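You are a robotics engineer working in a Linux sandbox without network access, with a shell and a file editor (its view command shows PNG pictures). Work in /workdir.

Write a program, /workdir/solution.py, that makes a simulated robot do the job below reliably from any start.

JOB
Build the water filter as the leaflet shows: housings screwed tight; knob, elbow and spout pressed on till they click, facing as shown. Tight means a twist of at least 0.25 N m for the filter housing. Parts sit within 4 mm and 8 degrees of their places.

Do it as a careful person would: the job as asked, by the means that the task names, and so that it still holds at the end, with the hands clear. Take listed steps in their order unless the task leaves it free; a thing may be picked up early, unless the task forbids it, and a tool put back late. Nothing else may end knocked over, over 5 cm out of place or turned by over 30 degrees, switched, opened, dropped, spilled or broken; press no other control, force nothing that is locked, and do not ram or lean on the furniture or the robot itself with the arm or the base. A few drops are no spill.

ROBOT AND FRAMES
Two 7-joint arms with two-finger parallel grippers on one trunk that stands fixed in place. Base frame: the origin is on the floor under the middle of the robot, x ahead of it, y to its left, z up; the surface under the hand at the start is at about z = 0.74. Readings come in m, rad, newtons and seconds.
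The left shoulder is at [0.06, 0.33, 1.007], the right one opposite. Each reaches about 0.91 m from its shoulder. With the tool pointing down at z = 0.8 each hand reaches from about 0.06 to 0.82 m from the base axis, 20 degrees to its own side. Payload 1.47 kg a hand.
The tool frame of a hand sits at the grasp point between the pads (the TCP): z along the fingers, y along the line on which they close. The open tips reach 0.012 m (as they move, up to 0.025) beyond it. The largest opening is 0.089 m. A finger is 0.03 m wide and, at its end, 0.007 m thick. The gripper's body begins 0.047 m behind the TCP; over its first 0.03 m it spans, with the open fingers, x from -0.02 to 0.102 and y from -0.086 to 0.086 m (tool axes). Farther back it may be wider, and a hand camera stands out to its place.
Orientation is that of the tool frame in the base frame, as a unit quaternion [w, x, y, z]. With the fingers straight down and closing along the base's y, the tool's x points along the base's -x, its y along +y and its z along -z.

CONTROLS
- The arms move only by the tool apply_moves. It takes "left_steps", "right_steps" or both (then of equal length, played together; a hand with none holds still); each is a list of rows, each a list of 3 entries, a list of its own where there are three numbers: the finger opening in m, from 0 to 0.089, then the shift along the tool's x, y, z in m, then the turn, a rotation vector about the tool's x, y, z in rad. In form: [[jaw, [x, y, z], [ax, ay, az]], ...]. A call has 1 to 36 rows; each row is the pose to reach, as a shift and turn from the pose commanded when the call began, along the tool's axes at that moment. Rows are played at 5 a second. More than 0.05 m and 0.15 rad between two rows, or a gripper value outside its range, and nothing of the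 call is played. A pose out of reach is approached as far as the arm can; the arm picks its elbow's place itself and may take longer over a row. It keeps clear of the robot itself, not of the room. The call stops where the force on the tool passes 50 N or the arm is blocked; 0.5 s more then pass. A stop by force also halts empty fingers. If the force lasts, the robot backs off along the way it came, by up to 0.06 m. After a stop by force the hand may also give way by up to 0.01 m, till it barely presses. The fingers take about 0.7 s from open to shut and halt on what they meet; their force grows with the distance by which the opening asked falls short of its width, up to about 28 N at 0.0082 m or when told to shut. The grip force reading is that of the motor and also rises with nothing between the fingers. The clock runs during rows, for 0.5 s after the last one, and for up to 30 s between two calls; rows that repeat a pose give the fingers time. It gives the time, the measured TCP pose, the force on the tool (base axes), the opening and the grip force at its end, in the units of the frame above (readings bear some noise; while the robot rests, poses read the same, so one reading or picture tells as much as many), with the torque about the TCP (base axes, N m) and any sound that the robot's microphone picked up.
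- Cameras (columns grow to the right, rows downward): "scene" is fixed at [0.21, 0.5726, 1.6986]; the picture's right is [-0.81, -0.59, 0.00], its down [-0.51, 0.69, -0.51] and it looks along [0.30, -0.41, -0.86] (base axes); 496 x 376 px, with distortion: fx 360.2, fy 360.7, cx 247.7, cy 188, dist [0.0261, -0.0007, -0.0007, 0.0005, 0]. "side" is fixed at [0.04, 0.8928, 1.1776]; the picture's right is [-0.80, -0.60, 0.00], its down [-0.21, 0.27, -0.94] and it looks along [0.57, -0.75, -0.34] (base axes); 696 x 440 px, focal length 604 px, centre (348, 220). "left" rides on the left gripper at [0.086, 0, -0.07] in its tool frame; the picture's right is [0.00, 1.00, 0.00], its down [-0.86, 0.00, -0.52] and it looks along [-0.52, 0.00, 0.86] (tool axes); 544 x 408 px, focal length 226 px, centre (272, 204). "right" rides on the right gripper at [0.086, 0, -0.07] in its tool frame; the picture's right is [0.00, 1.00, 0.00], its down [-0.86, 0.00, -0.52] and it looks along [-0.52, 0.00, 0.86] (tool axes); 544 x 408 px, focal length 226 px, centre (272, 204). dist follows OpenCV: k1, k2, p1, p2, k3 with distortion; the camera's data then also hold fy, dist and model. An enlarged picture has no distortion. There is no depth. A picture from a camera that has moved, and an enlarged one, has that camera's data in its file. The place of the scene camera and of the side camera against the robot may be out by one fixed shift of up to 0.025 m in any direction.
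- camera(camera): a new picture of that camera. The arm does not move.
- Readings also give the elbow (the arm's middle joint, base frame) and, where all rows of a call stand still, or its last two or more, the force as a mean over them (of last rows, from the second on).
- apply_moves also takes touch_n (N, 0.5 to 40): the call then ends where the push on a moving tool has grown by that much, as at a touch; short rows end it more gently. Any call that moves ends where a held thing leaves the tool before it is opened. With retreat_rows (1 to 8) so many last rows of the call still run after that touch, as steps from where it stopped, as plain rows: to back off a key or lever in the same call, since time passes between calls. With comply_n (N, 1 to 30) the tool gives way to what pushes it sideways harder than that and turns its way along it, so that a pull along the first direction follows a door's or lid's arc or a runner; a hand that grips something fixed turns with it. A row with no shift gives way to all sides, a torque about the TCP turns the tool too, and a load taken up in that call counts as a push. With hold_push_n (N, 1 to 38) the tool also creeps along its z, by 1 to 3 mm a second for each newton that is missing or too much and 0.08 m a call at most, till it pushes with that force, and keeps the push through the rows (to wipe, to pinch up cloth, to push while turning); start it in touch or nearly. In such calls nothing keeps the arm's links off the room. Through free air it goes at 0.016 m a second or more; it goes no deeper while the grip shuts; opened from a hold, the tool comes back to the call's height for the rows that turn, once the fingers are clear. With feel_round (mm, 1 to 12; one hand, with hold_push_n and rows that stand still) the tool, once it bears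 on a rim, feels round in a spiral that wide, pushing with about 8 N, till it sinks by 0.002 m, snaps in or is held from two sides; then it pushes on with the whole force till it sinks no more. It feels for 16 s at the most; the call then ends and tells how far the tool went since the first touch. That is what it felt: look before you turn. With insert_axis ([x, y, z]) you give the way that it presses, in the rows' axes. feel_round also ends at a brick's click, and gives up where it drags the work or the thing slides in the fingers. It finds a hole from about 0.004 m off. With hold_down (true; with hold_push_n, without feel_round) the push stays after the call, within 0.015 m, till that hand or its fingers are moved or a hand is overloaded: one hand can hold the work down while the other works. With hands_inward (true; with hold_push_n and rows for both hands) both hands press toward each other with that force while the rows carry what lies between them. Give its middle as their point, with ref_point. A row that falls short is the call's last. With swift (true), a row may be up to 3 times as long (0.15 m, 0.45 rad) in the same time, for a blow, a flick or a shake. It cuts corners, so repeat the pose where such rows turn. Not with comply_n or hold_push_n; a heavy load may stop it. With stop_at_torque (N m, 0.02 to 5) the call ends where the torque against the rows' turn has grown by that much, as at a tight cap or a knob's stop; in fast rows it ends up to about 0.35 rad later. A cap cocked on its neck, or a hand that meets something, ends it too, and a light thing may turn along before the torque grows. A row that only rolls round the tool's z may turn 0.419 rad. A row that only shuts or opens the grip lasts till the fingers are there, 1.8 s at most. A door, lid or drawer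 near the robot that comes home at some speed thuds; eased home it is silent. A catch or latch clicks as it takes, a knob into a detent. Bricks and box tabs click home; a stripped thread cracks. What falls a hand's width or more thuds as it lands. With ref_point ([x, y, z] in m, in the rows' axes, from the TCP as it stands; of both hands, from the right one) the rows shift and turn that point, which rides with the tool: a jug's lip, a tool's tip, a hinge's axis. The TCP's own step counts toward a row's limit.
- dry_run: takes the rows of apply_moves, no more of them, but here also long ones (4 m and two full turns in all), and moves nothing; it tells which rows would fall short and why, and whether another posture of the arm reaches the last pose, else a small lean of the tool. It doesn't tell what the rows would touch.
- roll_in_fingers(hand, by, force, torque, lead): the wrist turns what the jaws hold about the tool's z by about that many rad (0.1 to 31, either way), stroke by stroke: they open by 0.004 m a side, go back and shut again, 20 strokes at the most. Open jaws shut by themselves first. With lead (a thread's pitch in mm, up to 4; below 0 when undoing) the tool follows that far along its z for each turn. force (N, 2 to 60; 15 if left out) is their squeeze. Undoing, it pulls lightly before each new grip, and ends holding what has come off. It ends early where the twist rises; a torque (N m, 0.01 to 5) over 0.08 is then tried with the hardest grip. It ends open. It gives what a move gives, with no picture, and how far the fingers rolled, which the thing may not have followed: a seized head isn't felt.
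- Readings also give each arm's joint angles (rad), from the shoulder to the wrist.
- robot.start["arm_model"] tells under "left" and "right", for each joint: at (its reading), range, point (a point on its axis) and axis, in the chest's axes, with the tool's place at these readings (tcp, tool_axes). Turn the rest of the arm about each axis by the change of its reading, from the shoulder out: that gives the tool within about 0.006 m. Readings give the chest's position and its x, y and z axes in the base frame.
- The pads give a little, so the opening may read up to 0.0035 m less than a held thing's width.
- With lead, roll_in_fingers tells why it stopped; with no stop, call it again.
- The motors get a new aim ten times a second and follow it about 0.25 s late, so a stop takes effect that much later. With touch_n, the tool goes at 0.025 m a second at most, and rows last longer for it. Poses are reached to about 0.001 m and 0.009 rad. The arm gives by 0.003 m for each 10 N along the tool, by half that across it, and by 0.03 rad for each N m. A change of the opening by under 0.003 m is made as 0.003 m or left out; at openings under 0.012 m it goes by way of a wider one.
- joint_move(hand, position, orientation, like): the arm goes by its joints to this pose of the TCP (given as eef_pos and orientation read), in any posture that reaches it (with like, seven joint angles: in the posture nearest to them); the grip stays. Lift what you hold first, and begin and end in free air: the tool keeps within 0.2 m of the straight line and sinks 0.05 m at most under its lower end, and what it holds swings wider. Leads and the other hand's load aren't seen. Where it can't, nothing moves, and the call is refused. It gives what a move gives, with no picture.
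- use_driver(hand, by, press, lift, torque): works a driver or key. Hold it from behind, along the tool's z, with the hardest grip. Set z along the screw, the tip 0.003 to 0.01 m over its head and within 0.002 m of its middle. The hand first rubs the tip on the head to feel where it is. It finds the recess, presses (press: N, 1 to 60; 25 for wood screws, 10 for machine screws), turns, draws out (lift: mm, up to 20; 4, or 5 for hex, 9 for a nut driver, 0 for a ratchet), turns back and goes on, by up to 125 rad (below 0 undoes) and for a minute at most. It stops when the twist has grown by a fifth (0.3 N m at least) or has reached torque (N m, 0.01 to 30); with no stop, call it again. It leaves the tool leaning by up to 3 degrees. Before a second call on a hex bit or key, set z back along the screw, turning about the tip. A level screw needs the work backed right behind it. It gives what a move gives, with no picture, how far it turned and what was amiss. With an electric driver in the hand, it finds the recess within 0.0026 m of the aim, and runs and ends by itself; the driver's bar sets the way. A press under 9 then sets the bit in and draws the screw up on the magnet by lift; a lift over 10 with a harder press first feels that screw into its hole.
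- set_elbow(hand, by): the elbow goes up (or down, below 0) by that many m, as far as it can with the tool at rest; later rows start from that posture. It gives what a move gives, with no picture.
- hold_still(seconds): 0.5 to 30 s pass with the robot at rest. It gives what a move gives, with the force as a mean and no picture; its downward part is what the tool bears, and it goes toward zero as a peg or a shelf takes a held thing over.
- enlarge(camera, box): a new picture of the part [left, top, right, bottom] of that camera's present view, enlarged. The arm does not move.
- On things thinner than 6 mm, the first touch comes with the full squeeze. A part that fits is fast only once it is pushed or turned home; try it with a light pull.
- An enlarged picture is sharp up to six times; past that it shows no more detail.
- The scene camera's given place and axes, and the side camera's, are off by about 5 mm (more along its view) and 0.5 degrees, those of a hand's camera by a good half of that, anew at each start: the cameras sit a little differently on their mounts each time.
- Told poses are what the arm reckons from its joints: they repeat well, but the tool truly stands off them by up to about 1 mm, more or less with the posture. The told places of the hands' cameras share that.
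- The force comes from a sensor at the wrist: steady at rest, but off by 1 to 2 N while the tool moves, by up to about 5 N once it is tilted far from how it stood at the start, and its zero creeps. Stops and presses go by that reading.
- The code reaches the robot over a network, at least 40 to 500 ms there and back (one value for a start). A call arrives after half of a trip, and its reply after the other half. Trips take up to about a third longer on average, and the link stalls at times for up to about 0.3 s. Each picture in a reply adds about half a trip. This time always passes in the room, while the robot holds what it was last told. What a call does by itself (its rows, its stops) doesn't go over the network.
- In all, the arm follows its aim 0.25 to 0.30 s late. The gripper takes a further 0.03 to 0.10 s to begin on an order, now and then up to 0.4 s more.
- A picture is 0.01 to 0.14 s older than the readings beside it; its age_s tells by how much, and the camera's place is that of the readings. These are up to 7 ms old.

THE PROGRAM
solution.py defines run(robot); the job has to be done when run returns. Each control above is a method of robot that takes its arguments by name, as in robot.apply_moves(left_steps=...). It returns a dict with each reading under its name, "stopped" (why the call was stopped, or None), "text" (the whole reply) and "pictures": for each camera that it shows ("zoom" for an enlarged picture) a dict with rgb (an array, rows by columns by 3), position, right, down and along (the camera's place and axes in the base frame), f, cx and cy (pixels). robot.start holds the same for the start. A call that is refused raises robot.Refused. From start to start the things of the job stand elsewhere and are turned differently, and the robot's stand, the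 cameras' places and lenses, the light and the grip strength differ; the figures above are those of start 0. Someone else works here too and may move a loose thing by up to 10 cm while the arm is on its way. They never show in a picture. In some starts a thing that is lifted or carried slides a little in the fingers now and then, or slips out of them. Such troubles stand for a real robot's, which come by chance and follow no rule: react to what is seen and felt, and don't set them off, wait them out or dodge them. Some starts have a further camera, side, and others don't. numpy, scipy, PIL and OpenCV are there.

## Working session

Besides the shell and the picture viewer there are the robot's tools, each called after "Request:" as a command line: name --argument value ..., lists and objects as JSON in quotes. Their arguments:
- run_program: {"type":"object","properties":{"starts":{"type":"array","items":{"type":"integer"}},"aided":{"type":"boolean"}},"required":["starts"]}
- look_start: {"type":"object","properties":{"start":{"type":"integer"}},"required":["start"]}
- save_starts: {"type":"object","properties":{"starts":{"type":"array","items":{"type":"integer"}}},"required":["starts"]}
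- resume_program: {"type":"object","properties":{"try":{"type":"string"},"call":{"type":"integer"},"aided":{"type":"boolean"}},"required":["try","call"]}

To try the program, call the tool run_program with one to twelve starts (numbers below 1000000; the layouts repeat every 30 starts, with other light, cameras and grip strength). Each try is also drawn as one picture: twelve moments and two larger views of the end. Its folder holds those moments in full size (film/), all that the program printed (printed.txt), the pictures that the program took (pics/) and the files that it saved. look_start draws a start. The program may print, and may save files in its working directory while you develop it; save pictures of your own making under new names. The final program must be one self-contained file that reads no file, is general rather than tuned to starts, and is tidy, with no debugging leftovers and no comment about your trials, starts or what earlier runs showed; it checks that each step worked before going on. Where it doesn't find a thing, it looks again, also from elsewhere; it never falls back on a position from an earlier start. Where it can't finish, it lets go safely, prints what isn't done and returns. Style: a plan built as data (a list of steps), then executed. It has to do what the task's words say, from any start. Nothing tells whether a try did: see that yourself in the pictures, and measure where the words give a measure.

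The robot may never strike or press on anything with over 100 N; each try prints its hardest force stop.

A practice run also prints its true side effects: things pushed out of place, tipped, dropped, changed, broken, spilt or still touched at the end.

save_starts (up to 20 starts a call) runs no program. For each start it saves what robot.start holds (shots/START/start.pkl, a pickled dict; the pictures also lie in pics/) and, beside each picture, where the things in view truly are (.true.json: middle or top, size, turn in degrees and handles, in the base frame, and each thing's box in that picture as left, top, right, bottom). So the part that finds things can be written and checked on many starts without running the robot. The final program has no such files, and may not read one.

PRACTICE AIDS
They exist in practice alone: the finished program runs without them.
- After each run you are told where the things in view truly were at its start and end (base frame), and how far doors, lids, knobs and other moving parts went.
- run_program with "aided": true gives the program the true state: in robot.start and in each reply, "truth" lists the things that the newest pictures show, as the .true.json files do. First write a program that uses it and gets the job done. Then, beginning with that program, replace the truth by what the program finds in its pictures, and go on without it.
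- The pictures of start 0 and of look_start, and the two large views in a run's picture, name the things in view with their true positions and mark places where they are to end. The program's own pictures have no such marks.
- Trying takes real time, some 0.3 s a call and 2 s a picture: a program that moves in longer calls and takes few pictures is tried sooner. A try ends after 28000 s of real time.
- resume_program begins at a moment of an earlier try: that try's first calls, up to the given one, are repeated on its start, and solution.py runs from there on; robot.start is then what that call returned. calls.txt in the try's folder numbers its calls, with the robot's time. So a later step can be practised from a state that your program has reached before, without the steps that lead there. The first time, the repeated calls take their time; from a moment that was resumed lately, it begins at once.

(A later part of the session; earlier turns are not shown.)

View /tmp/m.png

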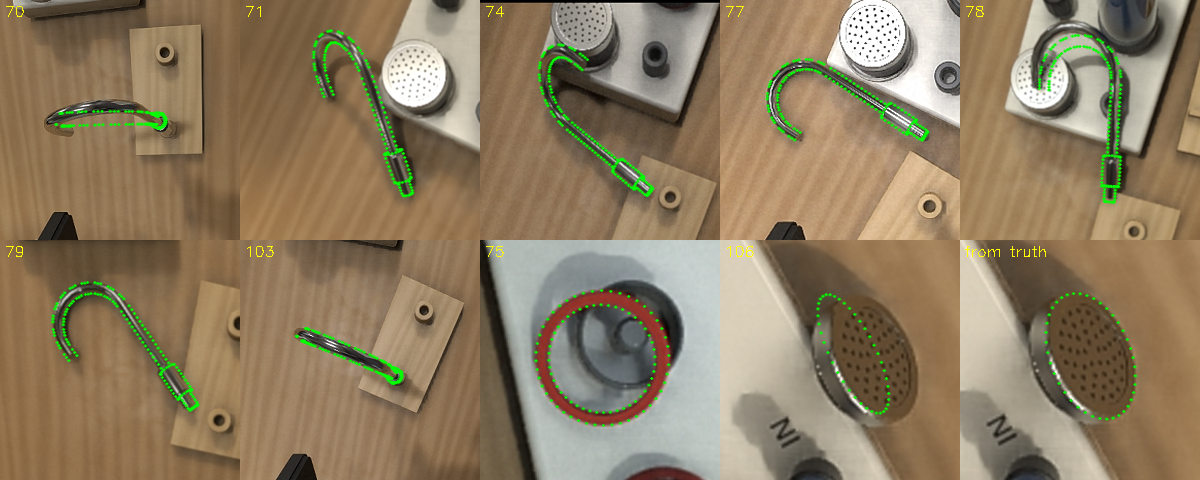

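```bash
cd /workdir && wc -l src/* && cat tools/build.sh && awk 'length>120 {print FILENAME": "FNR}' src/* && cat exp/e19.py && cat exp/dbg.py
```

```text
    31 src/00_head.py
   203 src/10_geometry.py
    30 src/20_hand_model.py
   135 src/30_parts.py
   252 src/40_vision.py
   202 src/45_finding.py
   210 src/47_scene.py
   224 src/50_motion.py
   296 src/60_planning.py
   406 src/70_handling.py
   267 src/80_steps.py
  2256 total
#!/bin/bash
# usage: build.sh [extra files...]  -> solution.py
cd /workdir; cat src/*.py "$@" > solution.py; python3 -m py_compile solution.py && rm -rf __pycache__

# practice only: let go of parts on the way, to exercise the recovery
_drop = dict(rng=None, done=set(), now=None)
def _release(hand):
    jaw = hand.jaw
    hand.set_jaw(min(hand.opening + 0.03, WIDEST)); hand.play([hand.aim]*3); hand.set_jaw(0); hand.slipped = True
    log('FORCED DROP', hand.held.kind.name, hand.pose[:3,3])
def _lift(old, self, hand):
    old(self, hand)
    if _drop['rng'] is None: _drop['rng'] = np.random.default_rng(int(abs(hand.pose[1,3])*1e7))
    rng, thing = _drop['rng'], hand.held
    if id(thing) in _drop['done']: return
    _drop['done'].add(id(thing))
    if rng.random() < (1 if thing.kind is SPOUT else 0.3 if thing.kind in (CUP, GRATE) else 0.08):
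        f = rng.uniform(-0.25, 0.9)
        if f < 0: _release(hand); self.check_hold(hand)
        else: _drop['now'] = f
_wrap(Worker, 'lift', _lift)
def _fly(old, self, hand, goal, jaw=None):
    if hand.held and _drop['now'] is not None:
        poses = Room(self.scene, [hand.held]).path(hand, goal, max(jaw or 0, hand.opening))
        hand.play(poses[:int(_drop['now']*len(poses))+1]); _drop['now'] = None
        _release(hand); self.check_hold(hand)
    return old(self, hand, goal, jaw)
_wrap(Worker, 'fly', _fly)


# ---- development hooks
import pickle, time, glob, os, traceback
np.set_printoptions(precision=4, suppress=True, linewidth=250)
_views = []; _log = open('log.txt', 'w'); _state = dict(calls=0, t=0, truth=None, known={})
def log(*a): print('[%d %.0fs]' % (_state['calls'], _state['t']), *a, file=_log, flush=True)
_print = print
def print(*a, **k):
    if 'file' not in k: log('PRINT', *a)
    _print(*a, **k)
def mm(v): return (np.asarray(v)*1000).round(1)
_oldpic = Hand.picture
def _pic(self, box):
    v = _oldpic(self, box)
    _views.append(None); v.number = len(_views)
    w = _state.get('worker')
    pickle.dump(dict(side=self.side, opening=v.opening, lens=self.lens_error, offset=self.offset, wood=self.wood, truth=_state['truth'], call=_state['calls'],
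        held=self.held and self.held.kind.name, hold=self.hold, things=w and [(t.kind.name, t.pose, t.built_in) for t in w.scene.things],
        pic=dict(rgb=(v.rgb*255).round().astype('u1'), position=v.told[:3,3], right=v.told[:3,0], down=v.told[:3,1], along=v.told[:3,2], f=v.focal, cx=v.principal[0]+.5, cy=v.principal[1]+.5)), open('v%03d.pkl' % v.number, 'wb'))
    return v
Hand.picture = _pic
_oldread = Hand.read
def _read(self, reply):
    r = _oldread(self, reply)
    if reply is not self.robot.start:
        _state['calls'] += 1; _state['text'] = reply['text']
        _state['t'] = reply.get('time', _state['t'])
        if reply.get('truth'): _state['truth'] = reply['truth']
        if self.side + '_eef_pos' in reply:
            extra = [l for l in reply['text'].split('\n')[1:] if any(k in l for k in ('reach', 'sound', 'heard', 'click', 'felt', 'feel', 'rolled', 'thud', 'since'))]
            st = str(reply['stopped'] or '').replace('the force on the tool changed by as much as was asked', 'TOUCH')[:90]
            log('  .', self.side[0], self.pose[:3,3], 'w%.1f' % (self.opening*1000), 'F', self.force.round(1), 'J3 %.1f J7 %.1f E%.2f' % (self.joints[2], self.joints[6], self.elbow[2]), st, *[e[:170] for e in extra])
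    return r
Hand.read = _read
def _wrap(cls, name, show):
    old = getattr(cls, name)
    def new(self, *a, **k):
        return show(old, self, *a, **k)
    setattr(cls, name, new)
_oldlocate = locate
def locate(kind, T, views, spans, screens=(), pivot=None):
    R, s = _oldlocate(kind, T, views, spans, screens, pivot)
    if len(views) <= 2 and _state.get('surveyed'):
        log('locate v%d' % views[0].number, kind.name, 'HELD' if pivot is not None else '', 'sup %.2f col %.2f' % (s, colour_fit(kind, R, views, screens) if kind.colours else 0), 'moved', mm(carry(R, kind.centre)-carry(T, kind.centre)), (T[:3,:3]@rotation_vector(T, R)/DEG).round(1), _truth(kind, R))
    return R, s
def _truth(kind, T):
    c = carry(T, kind.centre); ts = [t for t in _state['truth'] or [] if t['name'] == kind.name]
    if not ts: return ''
    t = min(ts, key=lambda t: np.linalg.norm(t['centre']-c)); return 'TRUTH-est %s tilt %s yaw %s' % (mm(t['centre']-c), t['tilt'], t['yaw'])
def _held(old, self, hand, view):
    b = hand.hold; s = old(self, hand, view); c = hand.held.kind.centre
    log('held v%d' % view.number, hand.held.kind.name, s, 'moved', mm(carry(hand.hold, c)-carry(b, c)), (b[:3,:3]@rotation_vector(b, hand.hold)/DEG).round(1), _truth(hand.held.kind, hand.held.pose)); return s
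_wrap(Worker, 'sight_held', _held)
def _cal(old, self, hand, base):
    s = old(self, hand, base); L = hand.lens_error
    log('calibrated', hand.side, s[:3,3], mm(L[:3,3]), mm(rotation_vector(np.eye(4), L))); return s
_wrap(Worker, 'calibrate', _cal)
def _survey(old, self):
    r = old(self); _state['surveyed'] = True; log('SCENE', [(t.kind.name[:8], t.middle.round(3).tolist()) for t in self.scene.things]); return r
_wrap(Worker, 'survey', _survey)
def _lower(old, self, hand, T, depth):
    r = old(self, hand, T, depth); log('LOWERED', hand.held.kind.name, bool(r), mm(hand.pose[:3,3]-T[:3,3])); return r
_wrap(Worker, 'lower', _lower)
def describe(m):
    if not m: return 'none'
    h=m.hold; P=m.thing.pose@h; G=m.target.pose@h
    f=lambda T:'yaw%d lean%d'%(heading(-T[:3,0])/DEG,angle_between(T[:3,2],-Z)/DEG)
    return '%s %s c%.1f g%.1f w%.0f p%d [%s>%s] to %s'%(m.thing.kind.name,m.hand.side[0],m.cost,m.grip.cost,m.grip.width*1000,m.grip.pitch,f(P),f(G),m.target.pose[:3,3].round(3))
def _take(old, self, move, **k):
    log('TAKE', move.thing.middle.round(3), describe(move)); return old(self, move, **k)
_wrap(Worker, 'approach', _take)
def _init(old, self, robot):
    _state['worker'] = self; _print(os.getcwd()); old(self, robot)
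_wrap(Worker, '__init__', _init)
def _claim(old, self, wanted, finds, *a):
    r = old(self, wanted, finds, *a)
    log('claim', ' | '.join('%s %.2f %s z%.1f' % (f.kind.name[:9], f.score, carry(f.pose, f.kind.centre).round(3), f.pose[2,2]) for f in sorted(finds, key=lambda f: -f.score) if f.score > 0.25), 'LEFT', [t.kind.name for t in r]); return r
_wrap(Scene, 'claim', _claim)

def _play(old, self, poses, **k):
    r = old(self, poses, **k)
    if poses and not r and 'hold_push_n' not in k and distance(self.pose, poses[-1]) > 0.004 and np.linalg.norm(self.force) < 6: log('SHORT', mm(poses[-1][:3,3]-self.pose[:3,3]), np.round(self.joints,2))
    return r
_wrap(Hand, 'play', _play)

def attempt(words, action, *arguments):
    try:
        r = action(*arguments) or True
        log('DONE', words); return r
    except Exception as trouble:
        if not isinstance(trouble, Trouble): log('EXC', traceback.format_exc()[-900:])
        print(f"{words[:24]}: {str(trouble)[:70]}")
_oldring = ring_on_neck
def ring_on_neck(worker, hand, ring, seat):
    _oldring(worker, hand, ring, seat); log('RING v%d' % len(_views), 'tilt %.0f' % (angle_between(ring.pose[:3,2], Z)/DEG), mm(ring.middle-seat[:3,3]), _truth(RING, ring.pose))
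def _sight(old, self, thing, views, span):
    r = old(self, thing, views, span)
    if not thing.kind.round: log('SIGHT', thing.kind.name, r, thing.pose[:3,3], 'yaw %.1f' % (heading(thing.pose[:3,0])/DEG))
    return r
_wrap(Worker, 'sight', _sight)
def _mb(old, self, T):
    b = self.every(BASE)[0].pose; log('BASE moved', mm(T[:3,3]-b[:3,3]), (rotation_vector(b, T)/DEG).round(2)); return old(self, T)
_wrap(Scene, 'move_base', _mb)
def _doubt(old, self, views):
    r = old(self, views); log('doubtful v%d' % views[-1].number, [(t.kind.name, t.middle.round(3).tolist()) for t in r]); return r
_wrap(Scene, 'doubtful', _doubt)
def _miss(old, self, stops):
    r = old(self, stops)
    if r is not None: log('DRYMISS', self.side, r, stops[r][:3,3], stops[r][:3,2])
    return r
_wrap(Hand, 'first_miss', _miss)
```

```bash
cd /workdir && cat src/70_handling* src/80_steps*
```

```text
# ---------------------------------------------------------------- looking, taking and putting

SURVEY = [(0.50, 0.03, -0.08), (0.62, 0.16, 0.05), (0.52, 0.32, -0.1), (0.68, 0.47, 0.02), (0.52, 0.52, -0.03)]
SECOND_SURVEY = [(0.40, 0.10, 0.03), (0.74, 0.18, -0.05), (0.42, 0.42, 0.06), (0.76, 0.40, -0.12)]
NEAR_SURVEY = [(-0.04, 0.04, -0.08), (0.03, 0.0, 0.06), (0.0, -0.05, -0.02)]
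HOVER, SPOUT_WEIGHT = 0.025, 0.75
SWIVELS = np.arange(-36, 37, 12) * DEG


def hover_over(thing, T):
    return drawn_back(T, np.clip(thing.cloud[:, 2].max() + 0.045 - T[2, 3], 0.07, 0.1))


def between_pads(kind, hold, opening):
    """Whether both pads touch a part that has this pose in the tool's frame."""
    tip = tip_reach(opening)
    for y in (-opening / 2, opening / 2):
        pad = np.array(list(product(np.linspace(-PAD_HALF, PAD_HALF, 13), [y], np.linspace(tip - 0.036, tip, 15))))
        if min(s.depth(carry(inverse(hold @ s.pose), pad)).min() for s in kind.solids) > 2.5 * MM:
            return False
    return True


class Worker:
    """The two hands and what they know of the table."""

    def __init__(self, robot):
        self.scene, self.lost = Scene(), []
        self.hands = [Hand(robot, "left"), Hand(robot, "right")]

    # -- getting about

    def hand_at(self, thing):
        return min(self.hands, key=lambda hand: distance(hand.pose, thing.pose))

    def make_way(self, hand):
        """Park the other hand, and this one too if its arm has twisted."""
        for other in self.hands:
            if other is not hand or (hand.twisted(0.8) and not hand.held):
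                self.park(other)

    def travel(self, hand, goal, jaw=None):
        """Go to a pose through free air."""
        self.make_way(hand)
        self.fly(hand, goal, jaw)

    def fly(self, hand, goal, jaw=None):
        poses = Room(self.scene, [hand.held]).path(hand, goal, max(jaw or 0, hand.opening))
        hand.jaw = jaw or hand.jaw
        stopped = hand.play(poses)
        self.check_hold(hand)
        if stopped:
            raise Trouble(f"the {hand.side} hand was stopped on its way")
        if hand.elbow[2] < hand.shoulder[2]:
            hand.lift_elbow()

    def park(self, hand):
        if distance(hand.pose, hand.home) > 0.01:
            self.fly(hand, hand.home)
        if hand.twisted(0.3) or distance(hand.pose, hand.home) > 0.01:
            hand.untwist()

    def miss(self, thing, why):
        """Note that a thing has to be looked for, and give up this try."""
        thing.built_in = False
        self.lost.append(thing)
        raise Trouble(f"the {thing.kind.name} {why}")

    def check_hold(self, hand):
        if hand.held and (hand.slipped or hand.opening < 2.5 * MM):
            thing, hand.held = hand.held, None
            hand.set_jaw(max(hand.opening + 8 * MM, 20 * MM))
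            self.miss(thing, "slipped out of the fingers")

    # -- looking

    def overview(self, hand, places, height=0.41):
        views = []
        for x, y, ahead in places:
            self.travel(hand, hand.viewpoint(np.array([x, y * hand.sign, TABLE]), height, 90 * DEG, ahead * X), WIDEST)
            views.append(hand.wide_view())
        return views

    def calibrate(self, hand, base):
        """Find how the hand's camera sits; gives the base's pose as this hand sees it."""
        middle, views = carry(base.pose, (-0.03, -0.02, DECK * MM)), []
        for turned, aside in ((50, -0.06 * X), (150, 0.05 * hand.sign * Y), (250, -0.06 * X + 0.1 * hand.sign * Y)):
            self.travel(hand, hand.viewpoint(middle, 0.26, turned * DEG, aside), 0.056)
            hand.play([hand.aim])
            views.append(hand.picture((108, 24, 436, 270)))
        self.travel(hand, hand.viewpoint(np.array([0.5, 0.35 * hand.sign, TABLE]), 0.3, 180 * DEG), 0.056)
        seen, support = calibrate(hand, base.pose, views, hand.picture((172, 215, 372, 365)))
        if support < CLEAR:
            raise Trouble(f"the {hand.side} camera does not show the base clearly")
        return frame((*seen[:2, 3], TABLE), Z, seen[:3, 0])

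    def survey(self):
        """Find everything on the table, and how the cameras sit on the hands."""
        self.scene, views = Scene(), []
        for hand in self.hands:
            views += self.overview(hand, SURVEY)
            hand.wood = wood_tone(views[-len(SURVEY):])
        base = Thing(BASE, np.eye(4))
        if self.scene.search([base], views, SEEN, rests=[shift(z=TABLE)], yaws=FACING):
            raise Trouble("the base was not found")
        left, right = self.hands
        base.pose = self.calibrate(right, base)
        left.correct_by(pose((base.pose - self.calibrate(left, base))[:3, 3]))
        for hand in self.hands:
            if self.scene.take_stock(views, GOOD):
                views += self.overview(hand, SECOND_SURVEY, 0.33)
        self.scene.take_stock(views, SURE)
        self.scene.note_clutter(views)

    def look_down_on(self, hand, thing, aside=(0, 0, 0)):
        top, room = np.array([*thing.middle[:2], thing.cloud[:, 2].max()]), Room(self.scene)
        for height, turned in product((0.19, 0.23, 0.28), (110, 180, 250)):
            T = hand.viewpoint(top, height, turned * DEG, aside)
            if min(room.hand_gaps(T, hand.opening).values()) > NEAR and hand.strain(T) < 4:
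                break
        self.travel(hand, T)
        hand.play([hand.aim])
        return hand.view_of(thing.cloud, 0.02)

    def look_all_round(self, thing, views):
        """Settle how a thing leans, with close pictures from three sides besides the views."""
        hand = min(self.hands, key=lambda hand: -hand.sign * thing.middle[1])
        sides = [self.look_down_on(hand, thing, 0.07 * aside) for aside in around(np.array([60, 180, 300]) * DEG)]
        self.scene.search_closely([thing], [view for view in views if view.may_show(thing.kind, thing.pose)][-3:]
                                  + sides, SEEN)

    def review(self, point, lost=()):
        """Look round a point, and farther till the lost things are found; notes whatever has moved."""
        x, y, _ = point
        hands = sorted(self.hands, key=lambda hand: -hand.sign * y)
        near = [(x + dx, abs(y) + dy, ahead) for dx, dy, ahead in NEAR_SURVEY]
        rounds = [(hands[0], near, 0.33, SURE), (hands[0], SURVEY, 0.41, SURE), (hands[1], SURVEY, 0.41, SURE),
                  (hands[0], SECOND_SURVEY, 0.33, SURE), (hands[1], SECOND_SURVEY, 0.33, SEEN)]
        views = []
        for hand, places, height, least in rounds:
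            views += self.overview(hand, places, height)
            wanted = list(dict.fromkeys([*lost, *self.scene.doubtful(views)]))
            unseen = self.scene.search_closely(wanted, views, least)
            for thing in wanted:
                if thing.leans and thing not in unseen:
                    self.look_all_round(thing, views)
            lost = [thing for thing in lost if thing in unseen]
            if not lost:
                return
        self.scene.things = [thing for thing in self.scene.things if thing not in lost]
        raise Trouble(f"the {lost[0].kind.name} was not found")

    def sight_base(self):
        """See by its outline whether the base has been pushed; if it has gone far, look for everything again."""
        base = self.scene.every(BASE)[0]
        hand = self.hand_at(base)
        self.travel(hand, hand.viewpoint(base.middle, 0.3, 200 * DEG), WIDEST)
        hand.play([hand.aim])
        T, support = locate(OUTLINE, base.pose, [hand.view_of(base.cloud, 0.02)], (8, 8, 0, 0, 0, 2.5),
                            self.scene.screens([base]))
        if support < SURE:
            views = [view for hand in self.hands for view in self.overview(hand, SURVEY)]
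            finds = self.scene.candidates(BASE, self.scene.colours_in(views), views, 5, self.scene.things,
                                          [shift(z=TABLE)], FACING)
            T, support = max((locate(OUTLINE, find.pose, views, (8, 8, 0, 0, 0, 2.5)) for find in finds),
                             key=lambda one: one[1], default=(T, 0))
            if support > SURE and distance(T, base.pose) > 7 * MM:
                self.scene.move_base(T)
                self.review(base.middle)
        elif np.abs(carry(T, BASE.cloud) - base.cloud).max() > 1.5 * MM:
            self.scene.move_base(T)

    def sight(self, thing, views, span):
        """Correct a resting thing's pose from close pictures; gives how well it was seen.

        The spout and the elbow, once they stand on their stems, may have swivelled far.
        """
        kind, screens = thing.kind, self.scene.screens([thing])
        on_stem = not kind.round and thing.pose[2, 2] > 0.99
        spin = 0 if kind.round and abs(thing.pose[2, 2]) > 0.99 else 8

        def tried(swivel):
            T, support = locate(kind, thing.pose @ turn(Z, swivel), views, (span, span, 0, 0, 0, spin), screens)
            if kind is SPOUT and on_stem:
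                T, support = fit_on_stem(T, views, screens)
            return T, support * np.sqrt(colour_fit(kind, T, views, screens))

        T, score = max(map(tried, SWIVELS if on_stem else [0]), key=lambda one: one[1])
        if score > SEEN:
            thing.pose = frame(T[:3, 3], Z, T[:3, 0]) if on_stem else T
        return score

    def sight_held(self, hand, view):
        """Correct the pose in which the hand holds its thing; gives whether it was seen.

        A ring may droop, and other things may have slid down between the pads, before or after
        they were turned over. As one picture hardly tells depth, these need a clearly better fit.
        """
        kind, T = hand.held.kind, view.tool @ hand.hold
        pads = view.tool @ shift(z=tip_reach(hand.opening) - (3 if kind is RING else 10) * MM)
        sway, spin = 3 if kind is RING else 1, 0.7 if kind.round else 3

        def drooped():
            rough = locate(kind, T, [view], (4, 0, 0, 16, 12, 0), pivot=pads)[0]
            return fit(kind, rough, [view], (3, sway, 0, 5, 5, 0), pivot=pads)

        def slid(way, swing=10):
            track = frame(pads[:3, 3], way, np.cross(pads[:3, 1], way))
            rough = locate(kind, pose(0.01 * unit(way)) @ T, [view], (0, 0, 11, 0, swing, 0), pivot=track)[0]
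            return fit(kind, rough, [view], (0, sway, 3, 0.7, 0.3 * swing, spin), pivot=track)

        once_down = -T[:3, :3] @ hand.held.haunts[0][2, :3]
        ways = [-Z] if once_down[2] < -0.9 else [-Z, once_down, once_down - Z]
        shifted = drooped() if kind is RING else max(map(slid, ways), key=lambda one: one[1])
        free = fit(kind, shifted[0], [view], (3, sway, 3, 0.7, 3, spin), pivot=pads)
        if kind is SPOUT:
            fits = [(slid(-Z, 0), 0), (free, 0.25)]
        else:
            still = fit(kind, T, [view], (3, sway, 0, 0.7, 3, spin), (3, 2, 1.2, 0.7), pivot=pads)
            fits = [(still, 0), (shifted, 0.08), (free, 0.14)]
        possible = [one for one in fits if between_pads(kind, inverse(view.tool) @ one[0][0], hand.opening)]
        (T, support), _ = max(possible or fits[:1], key=lambda one: one[0][1] - one[1])
        if support > CLEAR:
            hand.hold, hand.held.pose = inverse(view.tool) @ T, T
        return support > CLEAR

    # -- taking and putting

    def rehearse(self, move):
        """Whether the arm can follow a move from where it stands; if not, the poses at fault are shunned."""
        hand, grip, goal = move.hand, move.thing.pose @ move.hold, move.target.pose @ move.hold
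        stop = hand.first_miss([hover_over(move.thing, grip), grip, raised(grip, 0.07),
                                raised(goal, move.target.depth + HOVER), goal])
        if stop is not None:
            hand.shunned += [grip] if stop < 3 else [goal] if stop > 3 else [grip, goal]
        return stop is None

    def shun(self, grip):
        for hand in self.hands:
            hand.shunned.append(grip)

    def approach(self, move, rehearsed):
        """Hover over a thing and see just where it lies; gives whether the arm can follow the move."""
        hand, thing = move.hand, move.thing
        self.make_way(hand)
        if rehearsed and not self.rehearse(move):
            return False
        thing.haunts = [thing.pose, raised(move.target.pose, -move.target.short)]
        views = [self.look_down_on(hand, thing)] if thing.kind is SPOUT else []
        self.travel(hand, hover_over(thing, thing.pose @ move.hold), move.grip.opening)
        hand.play([hand.aim])
        views.append(hand.view_of(thing.cloud, 0.02))
        score = self.sight(thing, views, 6)
        if (score < PLAIN or thing.strayed) and self.scene.reconsider(thing, views, score):
            raise Trouble(f"the {thing.kind.name} lies another way than it seemed")
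        if score < SEEN:
            thing.mirages.append(thing.middle)
            self.miss(thing, "is not where it was")
        return not rehearsed or self.rehearse(move)

    def take(self, move):
        hand, thing = move.hand, move.thing
        grip = thing.pose @ move.hold
        hand.go(hover_over(thing, grip))
        if hand.go(drawn_back(grip, 4 * MM), 0.02, touch_n=6):
            self.shun(grip)
            self.miss(thing, "was in the fingers' way")
        hand.go_exactly(grip, touch_n=6)
        if thing.kind is RING and thing.pose[2, 3] < self.scene.floor(thing.middle) + 2 * MM:
            hand.go(raised(grip, -3 * MM), 0.001, touch_n=3)
        hand.free_force = hand.force
        hand.set_jaw(0)
        least, most = ((3 * MM, WIDEST) if move.grip.rough else (3 * MM, 12 * MM) if thing.kind is RING
                       else move.grip.width + np.array([-3.5, 2]) * MM)
        if not least < hand.opening < most:
            hand.set_jaw(move.grip.opening)
            self.shun(grip)
            self.miss(thing, "did not come between the fingers")
        hand.hold = inverse(hand.pose) @ thing.pose
        hand.hold[1, 3] = inverse(move.hold)[1, 3]
        hand.held, hand.grip, hand.slipped, thing.haunts[0] = thing, move.grip, False, thing.pose
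        self.lift(hand)

    def lift(self, hand):
        """Lift what has been gripped; if it sticks, or its stand comes up too, put it back."""
        thing, grip = hand.held, hand.aim
        stuck = hand.go(raised(grip, 0.035), 0.005, rest=3 * (thing.kind is SPOUT), touch_n=25 if thing.fast else 10)
        self.check_hold(hand)
        if stuck or (thing.kind is SPOUT and -hand.push()[2] > 2 * SPOUT_WEIGHT):
            hand.go(grip, 0.003, touch_n=4 + 10 * bool(stuck))
            self.let_go(hand)
            raise Trouble(f"the {thing.kind.name} does not come free")
        thing.fast, thing.screwed = False, 0.0

    def line_up(self, hand, target):
        """Hover over the target and look at it and at the held thing; gives the target's pose as seen."""
        thing, mate = hand.held, target.mate
        self.travel(hand, raised(target.pose @ inverse(hand.hold), target.depth + HOVER))
        hand.play([hand.aim])
        self.check_hold(hand)
< truncated lines 303-338 >
    def settle_in(self, hand, aimed, depth):
        """Lower the held thing to the pose that aimed() gives; gives whether it went in.

        Further tries go a little along the line of sight, where the camera errs most.
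        """
        for along in (0, 3.5 * MM, -3.5 * MM):
            T = aimed() @ inverse(hand.hold)
            sight = unit(T[:3, :3] @ CAMERA_MOUNT[:3, 3] * (1, 1, 0))
            if self.lower(hand, pose(along * sight) @ T, depth):
                return True
            hand.go(raised(hand.aim, depth + HOVER), 0.006)
        return False

    def put(self, hand, target):
        """Bring the held thing to rest at the target, still in the fingers."""
        if not self.settle_in(hand, lambda: self.line_up(hand, target), target.depth):
            raise Trouble(f"the {hand.held.kind.name} does not go in")

    def withdraw(self, hand, thing):
        """Take the hand away from a thing, slowly while the fingers are beside it."""
        clear = drawn_back(hand.aim, 0.035)
        hand.play(hand.between(hand.aim, clear, 0.005) + hand.between(clear, hover_over(thing, hand.aim), 0.015))

    def let_go(self, hand, lands=None):
        thing, hand.held = hand.held, None
        hand.set_jaw(hand.grip.loose)
        thing.pose = thing.pose if lands is None else lands
        self.withdraw(hand, thing)

    def set_down(self, hand, place):
        """Set the held thing down; it is let go only once it bears on something, and then has to be looked at."""
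        thing = hand.held
        depth = 16 * MM if not thing.kind.round and place[2, 2] > 0.99 else 0
        if hand.twisted(1.2):
            self.park(hand)
        self.travel(hand, raised(place @ inverse(hand.hold), 2 * HOVER))
        if not (depth and self.settle_in(hand, lambda: place, depth)
                or hand.go(raised(place @ inverse(hand.hold), -0.05), 0.002, touch_n=3)):
            raise Trouble(f"the {thing.kind.name} cannot be set down")
        self.check_hold(hand)
        self.let_go(hand)
        self.lost.append(thing)

    def lay_aside(self, move):
        """Take a thing out of an awkward place, lay it on the free table and see how it comes to rest."""
        hand, thing = move.hand, move.thing
        self.make_way(hand)
        if self.rehearse(move):
            thing.haunts = [thing.pose, move.target.pose]
            self.travel(hand, hover_over(thing, thing.pose @ move.hold), move.grip.opening)
            self.take(move)
            self.set_down(hand, move.target.pose)
            self.recover()

    def free_hands(self):
        for hand in sorted(self.hands, key=lambda hand: hand.pose[2, 3]):
            if hand.aim[2, 3] < 0.85 or (hand.held and hand.aim[2, 3] < 0.9):
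                hand.go(raised(hand.aim, min(0.9 - hand.aim[2, 3], 0.08)), 0.02)
            if hand.held:
                self.set_down(hand, hand.held.haunts[0])

    def recover(self):
        """Get the hands free, and find what went astray in the last try."""
        self.free_hands()
        lost, self.lost = self.lost, []
        if lost:
            self.review(lost[0].middle, lost)


# ---------------------------------------------------------------- making the parts fast

PRESS_LIMIT = 32
TIGHT, THREAD_LEAD = 0.35, 4


def on_neck(thing, seat):
    """Whether a ring or a housing is on the neck of its seat, be it not yet down."""
    off = thing.middle - carry(seat, thing.kind.centre)
    return np.hypot(*off[:2]) < 8 * MM and off[2] < 15 * MM


def lay_in(worker, move, seat):
    worker.let_go(move.hand, seat)


def best_ring_pose(views, screens, seat):
    """Fit a ring that lies at the foot of its neck, or has caught on the rim with one side up."""
    def tried(T, spread):
        T, support = fit(RING, T, views, spread, (3, 2, 1.2, 0.7), screens)
        return T, support * np.sqrt(colour_fit(RING, T, views, screens))

    caught = [seat @ turn(Z, yaw) @ shift(aside * MM, 0, height * MM) @ turn(Y, tilt * DEG) @ pose(-RING.centre)
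              for yaw in EVERY_YAW for tilt, aside, height in ((14, 0, 10), (22, 2, 12.5))]
    return max([tried(seat, (1.5, 1.5, 0, 0, 0, 0))] + [tried(T, (1.5, 1.5, 1, 5, 5, 0)) for T in caught],
               key=lambda one: one[1])


def ring_on_neck(worker, hand, ring, seat):
    """See how a ring lies on its neck; unless it is plainly down, it is also looked at from the side."""
    views, screens = [hand.view_of(carry(seat, RING.cloud), 0.015)], worker.scene.screens([ring])
    ring.pose, score = best_ring_pose(views, screens, seat)
    if score < 0.7 or not ring.sits_at(seat):
        views.append(worker.look_down_on(hand, Thing(RING, seat), 0.1 * hand.sign * Y - 0.05 * X))
        ring.pose, score = best_ring_pose(views, screens, seat)
    if score < 0.55:
        worker.miss(ring, "is not on its neck")


def stroke_down(worker, ring, seat, clear):
    """Stroke a caught ring's high side outward and down, with the fingertips clear (m) of the neck's axis."""
    outward, room = unit(-ring.pose[:3, 2] * (1, 1, 0)), Room(worker.scene, [ring])

    def tips_at(quarter, radius, height):
        place = seat[:3, 3] + (radius + (PAD_HALF, 7 * MM)[quarter % 2]) * outward + (height + tip_reach(0)) * Z
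        return tool_pose(place, heading(outward) + quarter * np.pi / 2)

    hand, quarter = min(product(worker.hands, range(4)),
                        key=lambda way: way[0].strain(tips_at(way[1], clear, 0.02)) + 0.5 * (way[1] % 2)
                        + room.crowding(tips_at(way[1], clear, 0.02), 0) + 2 * distance(way[0].pose, seat))
    hand.set_jaw(0)
    worker.travel(hand, tips_at(quarter, 0.012, 0.045))
    hand.go_exactly(tips_at(quarter, 0.012, 0.028))
    hand.go(tips_at(quarter, clear, 0.016), 0.002, touch_n=5)
    hand.go(tips_at(quarter, clear, hand.aim[2, 3] - tip_reach(0) - seat[2, 3]), 0.0015, rest=2)
    hand.go(tips_at(quarter, clear, 0.005), 0.002, touch_n=8)
    hand.go(tips_at(quarter, clear, 0.07), 0.015)
    return hand


def settle_ring(worker, hand, ring, seat):
    for clear in (24.5, 25.5, 24, 26):
        ring_on_neck(worker, hand, ring, seat)
        if ring.sits_at(seat):
            return
        hand = stroke_down(worker, ring, seat, clear * MM)
    raise Trouble("the sealing ring stays caught on the rim")


def press(hand, give):
    """Push straight down, harder and harder, till it clicks or the tool has sunk by give (m).

    The tool yields to sideways forces, which would cock the part.
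    """
    top = hand.pose[2, 3]
    while not hand.clicked and hand.push()[2] < PRESS_LIMIT and top - hand.pose[2, 3] < give:
        if top - hand.aim[2, 3] > give + 0.015 or hand.give_way(1.2 * MM):
            break
    hand.go(hand.pose, 0.005)
    return hand.clicked


def press_with_fingertips(worker, thing):
    """Press on a part's top; gives whether it clicked."""
    top = carry(thing.pose, (0, 0, thing.kind.height + tip_reach(0)))
    room = Room(worker.scene)
    hand, T = min(product(worker.hands, (tool_pose(top, yaw * DEG) for yaw in YAWS)),
                  key=lambda way: way[0].strain(way[1]) + room.crowding(raised(way[1], 0.004), 0))
    hand.set_jaw(0)
    worker.travel(hand, raised(T, HOVER))
    hand.go_exactly(raised(T, 0.008))
    hand.clicked, hand.free_force = False, hand.force
    hand.go(raised(T, -0.006), 0.0015, touch_n=3)
    press(hand, 0.005)
    worker.withdraw(hand, thing)
    return hand.clicked


def click_in(worker, move, seat):
    """Press a part home in the grip; one that slides in the fingers first is pressed on its top.

    The spout, which has no such top, stays in the fingers unless it clicks.
    """
    hand, thing = move.hand, move.thing
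    if not press(hand, 0.008 if thing.kind is SPOUT else 0.006) and thing.kind is SPOUT:
        raise Trouble("the spout did not click")
    worker.let_go(hand, seat)
    if not hand.clicked:
        check_seat(worker, thing, seat)
        if thing.kind is SPOUT or not press_with_fingertips(worker, thing):
            worker.miss(thing, "did not click")
    thing.fast = True


def screw_on(worker, move, seat):
    """Turn a housing down its thread till it is tight; one that binds early, or never, is turned back."""
    hand, thing, tight = move.hand, move.thing, False
    hand.held = None
    hand.set_jaw(move.grip.loose)
    hand.go_exactly(frame((move.target.pose @ move.hold)[:3, 3], -Z, hand.pose[:3, 0]), touch_n=6)
    for _ in range(5):
        if not tight and hand.opening > move.grip.width / 2:
            rolled, tight = hand.roll(11, TIGHT, THREAD_LEAD)
            thing.screwed += rolled
    if tight and thing.screwed > 10:
        thing.pose = seat
    elif tight or thing.screwed > 50:
        hand.roll(-min(thing.screwed, 20) - 1, 2 * TIGHT, -THREAD_LEAD)
        thing.screwed = 0.0
    hand.set_jaw(move.grip.loose)
    worker.withdraw(hand, thing)
    if thing.pose is not seat:
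        worker.miss(thing, "did not take its thread")
    for inside in worker.scene.things:
        inside.fast |= distance(inside.pose, raised(seat, 0.03)) < 0.04 and inside.built_in or inside is thing


# ---------------------------------------------------------------- the plan

Step = namedtuple("Step", "words kind mate seat short depth fix")


def on_deck(at, height=0.0):
    return shift(at[0] * MM, at[1] * MM, (DECK + height) * MM)


STAGES = list(zip(("left", "middle", "right"), NECKS, CARTRIDGES.values()))

# seat: where the part ends, on its mate. short: how far above the seat (mm) it first comes
# to rest in the fingers. depth: how far (mm) it has gone into or over its mate by then.
PLAN = [
    *(Step(f"ring round the {side} neck", RING, BASE, on_deck(at), 18.5, 0, lay_in)
      for side, at, _ in STAGES),
    *(Step(f"{cartridge.name} into the {side} neck", cartridge, BASE, on_deck(at), 0, 17, lay_in)
      for side, at, cartridge in STAGES),
    *(Step(f"plug into the {cartridge.name}", PLUG, cartridge, shift(z=66 * MM), 0, 8, lay_in)
      for _, _, cartridge in STAGES),
    *(Step(f"housing screwed onto the {side} neck", HOUSING, BASE, on_deck(at, 4), 11, 69, screw_on)
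      for side, at, _ in STAGES),
    Step("knob pressed onto the valve", KNOB, BASE, on_deck(VALVE, 4.5), 1.3, 11, click_in),
    Step("elbow pressed into the inlet", ELBOW, BASE, on_deck(INLET, 2), 1.3, 16, click_in),
    Step("cup into its seat", CUP, BASE, on_deck(CUP_SEAT), 0, 5, lay_in),
    Step("grate onto the cup", GRATE, CUP, shift(z=15 * MM), 0, 5, lay_in),
    Step("spout pressed into the outlet", SPOUT, BASE, on_deck(OUTLET, 17), 1.3, 16, click_in),
]
TRIES, PLANS = 7, 8


def fetch(worker, step, loose, target):
    """Bring one of the loose parts to the target; gives the last move, with the part still held.

    A part that leans on others, or has no route, is first laid aside. A housing that has begun
    to take its thread is left there, with the hand over it.
    """
    for plans_left in reversed(range(PLANS)):
        route = min((find_route(worker.hands, thing, target, worker.scene) for thing in loose), key=route_cost)
        awkward = [move.thing for move in route[:1] if move.thing.leans] if route else loose
        rescue = next(filter(None, (way_out(worker.hands, thing, worker.scene) for thing in awkward)), None)
        if rescue:
            worker.lay_aside(rescue)
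            continue
        for move in route:
            if not worker.approach(move, rehearsed=plans_left > 0):
                break
            if move.thing.screwed and on_neck(move.thing, target.pose):
                return move
            worker.take(move)
            worker.put(move.hand, move.target)
            if move is route[-1]:
                return move
            worker.let_go(move.hand, move.target.pose)
        if not route:
            break
    loose[0].mirages.append(loose[0].middle)
    worker.miss(loose[0], "lies where no hand can take it")


def check_seat(worker, thing, seat):
    """A click or a tight thread shows that a part is home; the others, and how parts face, are looked at."""
    hand = worker.hand_at(thing)
    if thing.kind is RING:
        settle_ring(worker, hand, thing, seat)
    elif not (thing.fast and thing.kind.round):
        views = [hand.view_of(thing.cloud, 0.02)] + ([worker.look_down_on(hand, thing)] if thing.kind is SPOUT else [])
        seen = worker.sight(thing, views, 5) > SEEN
        if thing.fast:
            thing.pose = pose(seat[:3, 3], thing.pose[:3, :3])
            if not thing.sits_at(seat):
                raise Trouble(f"the {thing.kind.name} faces the wrong way")
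        elif not (seen and thing.sits_at(seat)):
            worker.miss(thing, "does not sit in its place")


def build_in(worker, step):
    """Fetch a part, fit it and check that it sits in its place; gives the part."""
    worker.recover()
    if step.mate is BASE:
        worker.sight_base()
    scene = worker.scene
    mate = scene.every(step.mate)[0]
    seat = mate.pose @ step.seat
    if all(thing.built_in for thing in scene.every(step.kind)):
        worker.review(seat[:3, 3], [Thing(step.kind, seat)])
    loose = [thing for thing in scene.every(step.kind) if not thing.built_in]
    thing = min(loose, key=lambda thing: distance(thing.pose, seat))
    loose = [thing] if distance(thing.pose, seat) < 0.03 else loose
    if (step.kind is RING and on_neck(thing, seat)) or (thing.sits_at(seat) and (thing.fast or step.fix is lay_in)):
        worker.look_down_on(worker.hand_at(thing), thing)
    else:
        move = fetch(worker, step, loose, Target(raised(seat, step.short * MM), mate, step.short * MM,
                                                 step.depth * MM, step.fix is screw_on))
        thing, seat = move.thing, raised(move.target.pose, -step.short * MM)
        step.fix(worker, move, seat)
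    check_seat(worker, thing, seat)
    thing.built_in = True
    return thing


def attempt(words, action, *arguments):
    """Do something that may fail; gives its result, or says why it failed and gives None."""
    try:
        return action(*arguments) or True
    except Exception as trouble:
        print(f"{words}: {trouble}")
        return None


def run(robot):
    worker, parts = Worker(robot), {}
    tries = dict.fromkeys((step.words for step in PLAN), TRIES)

    def undone():
        return [step for step in PLAN if not (parts.get(step.words) and parts[step.words].built_in)]

    if any(attempt("survey", worker.survey) for _ in range(3)):
        while undone() and tries[undone()[0].words]:
            step = undone()[0]
            tries[step.words] -= 1
            parts[step.words] = attempt(step.words, build_in, worker, step)
            if not undone():
                attempt("last look", worker.review, parts[step.words].middle)
    attempt("letting go", worker.free_hands)
    for hand in worker.hands:
        attempt("hands clear", worker.park, hand)
    print(f"Not done from this step on: {undone()[0].words}." if undone() else "The water filter is built.")
```

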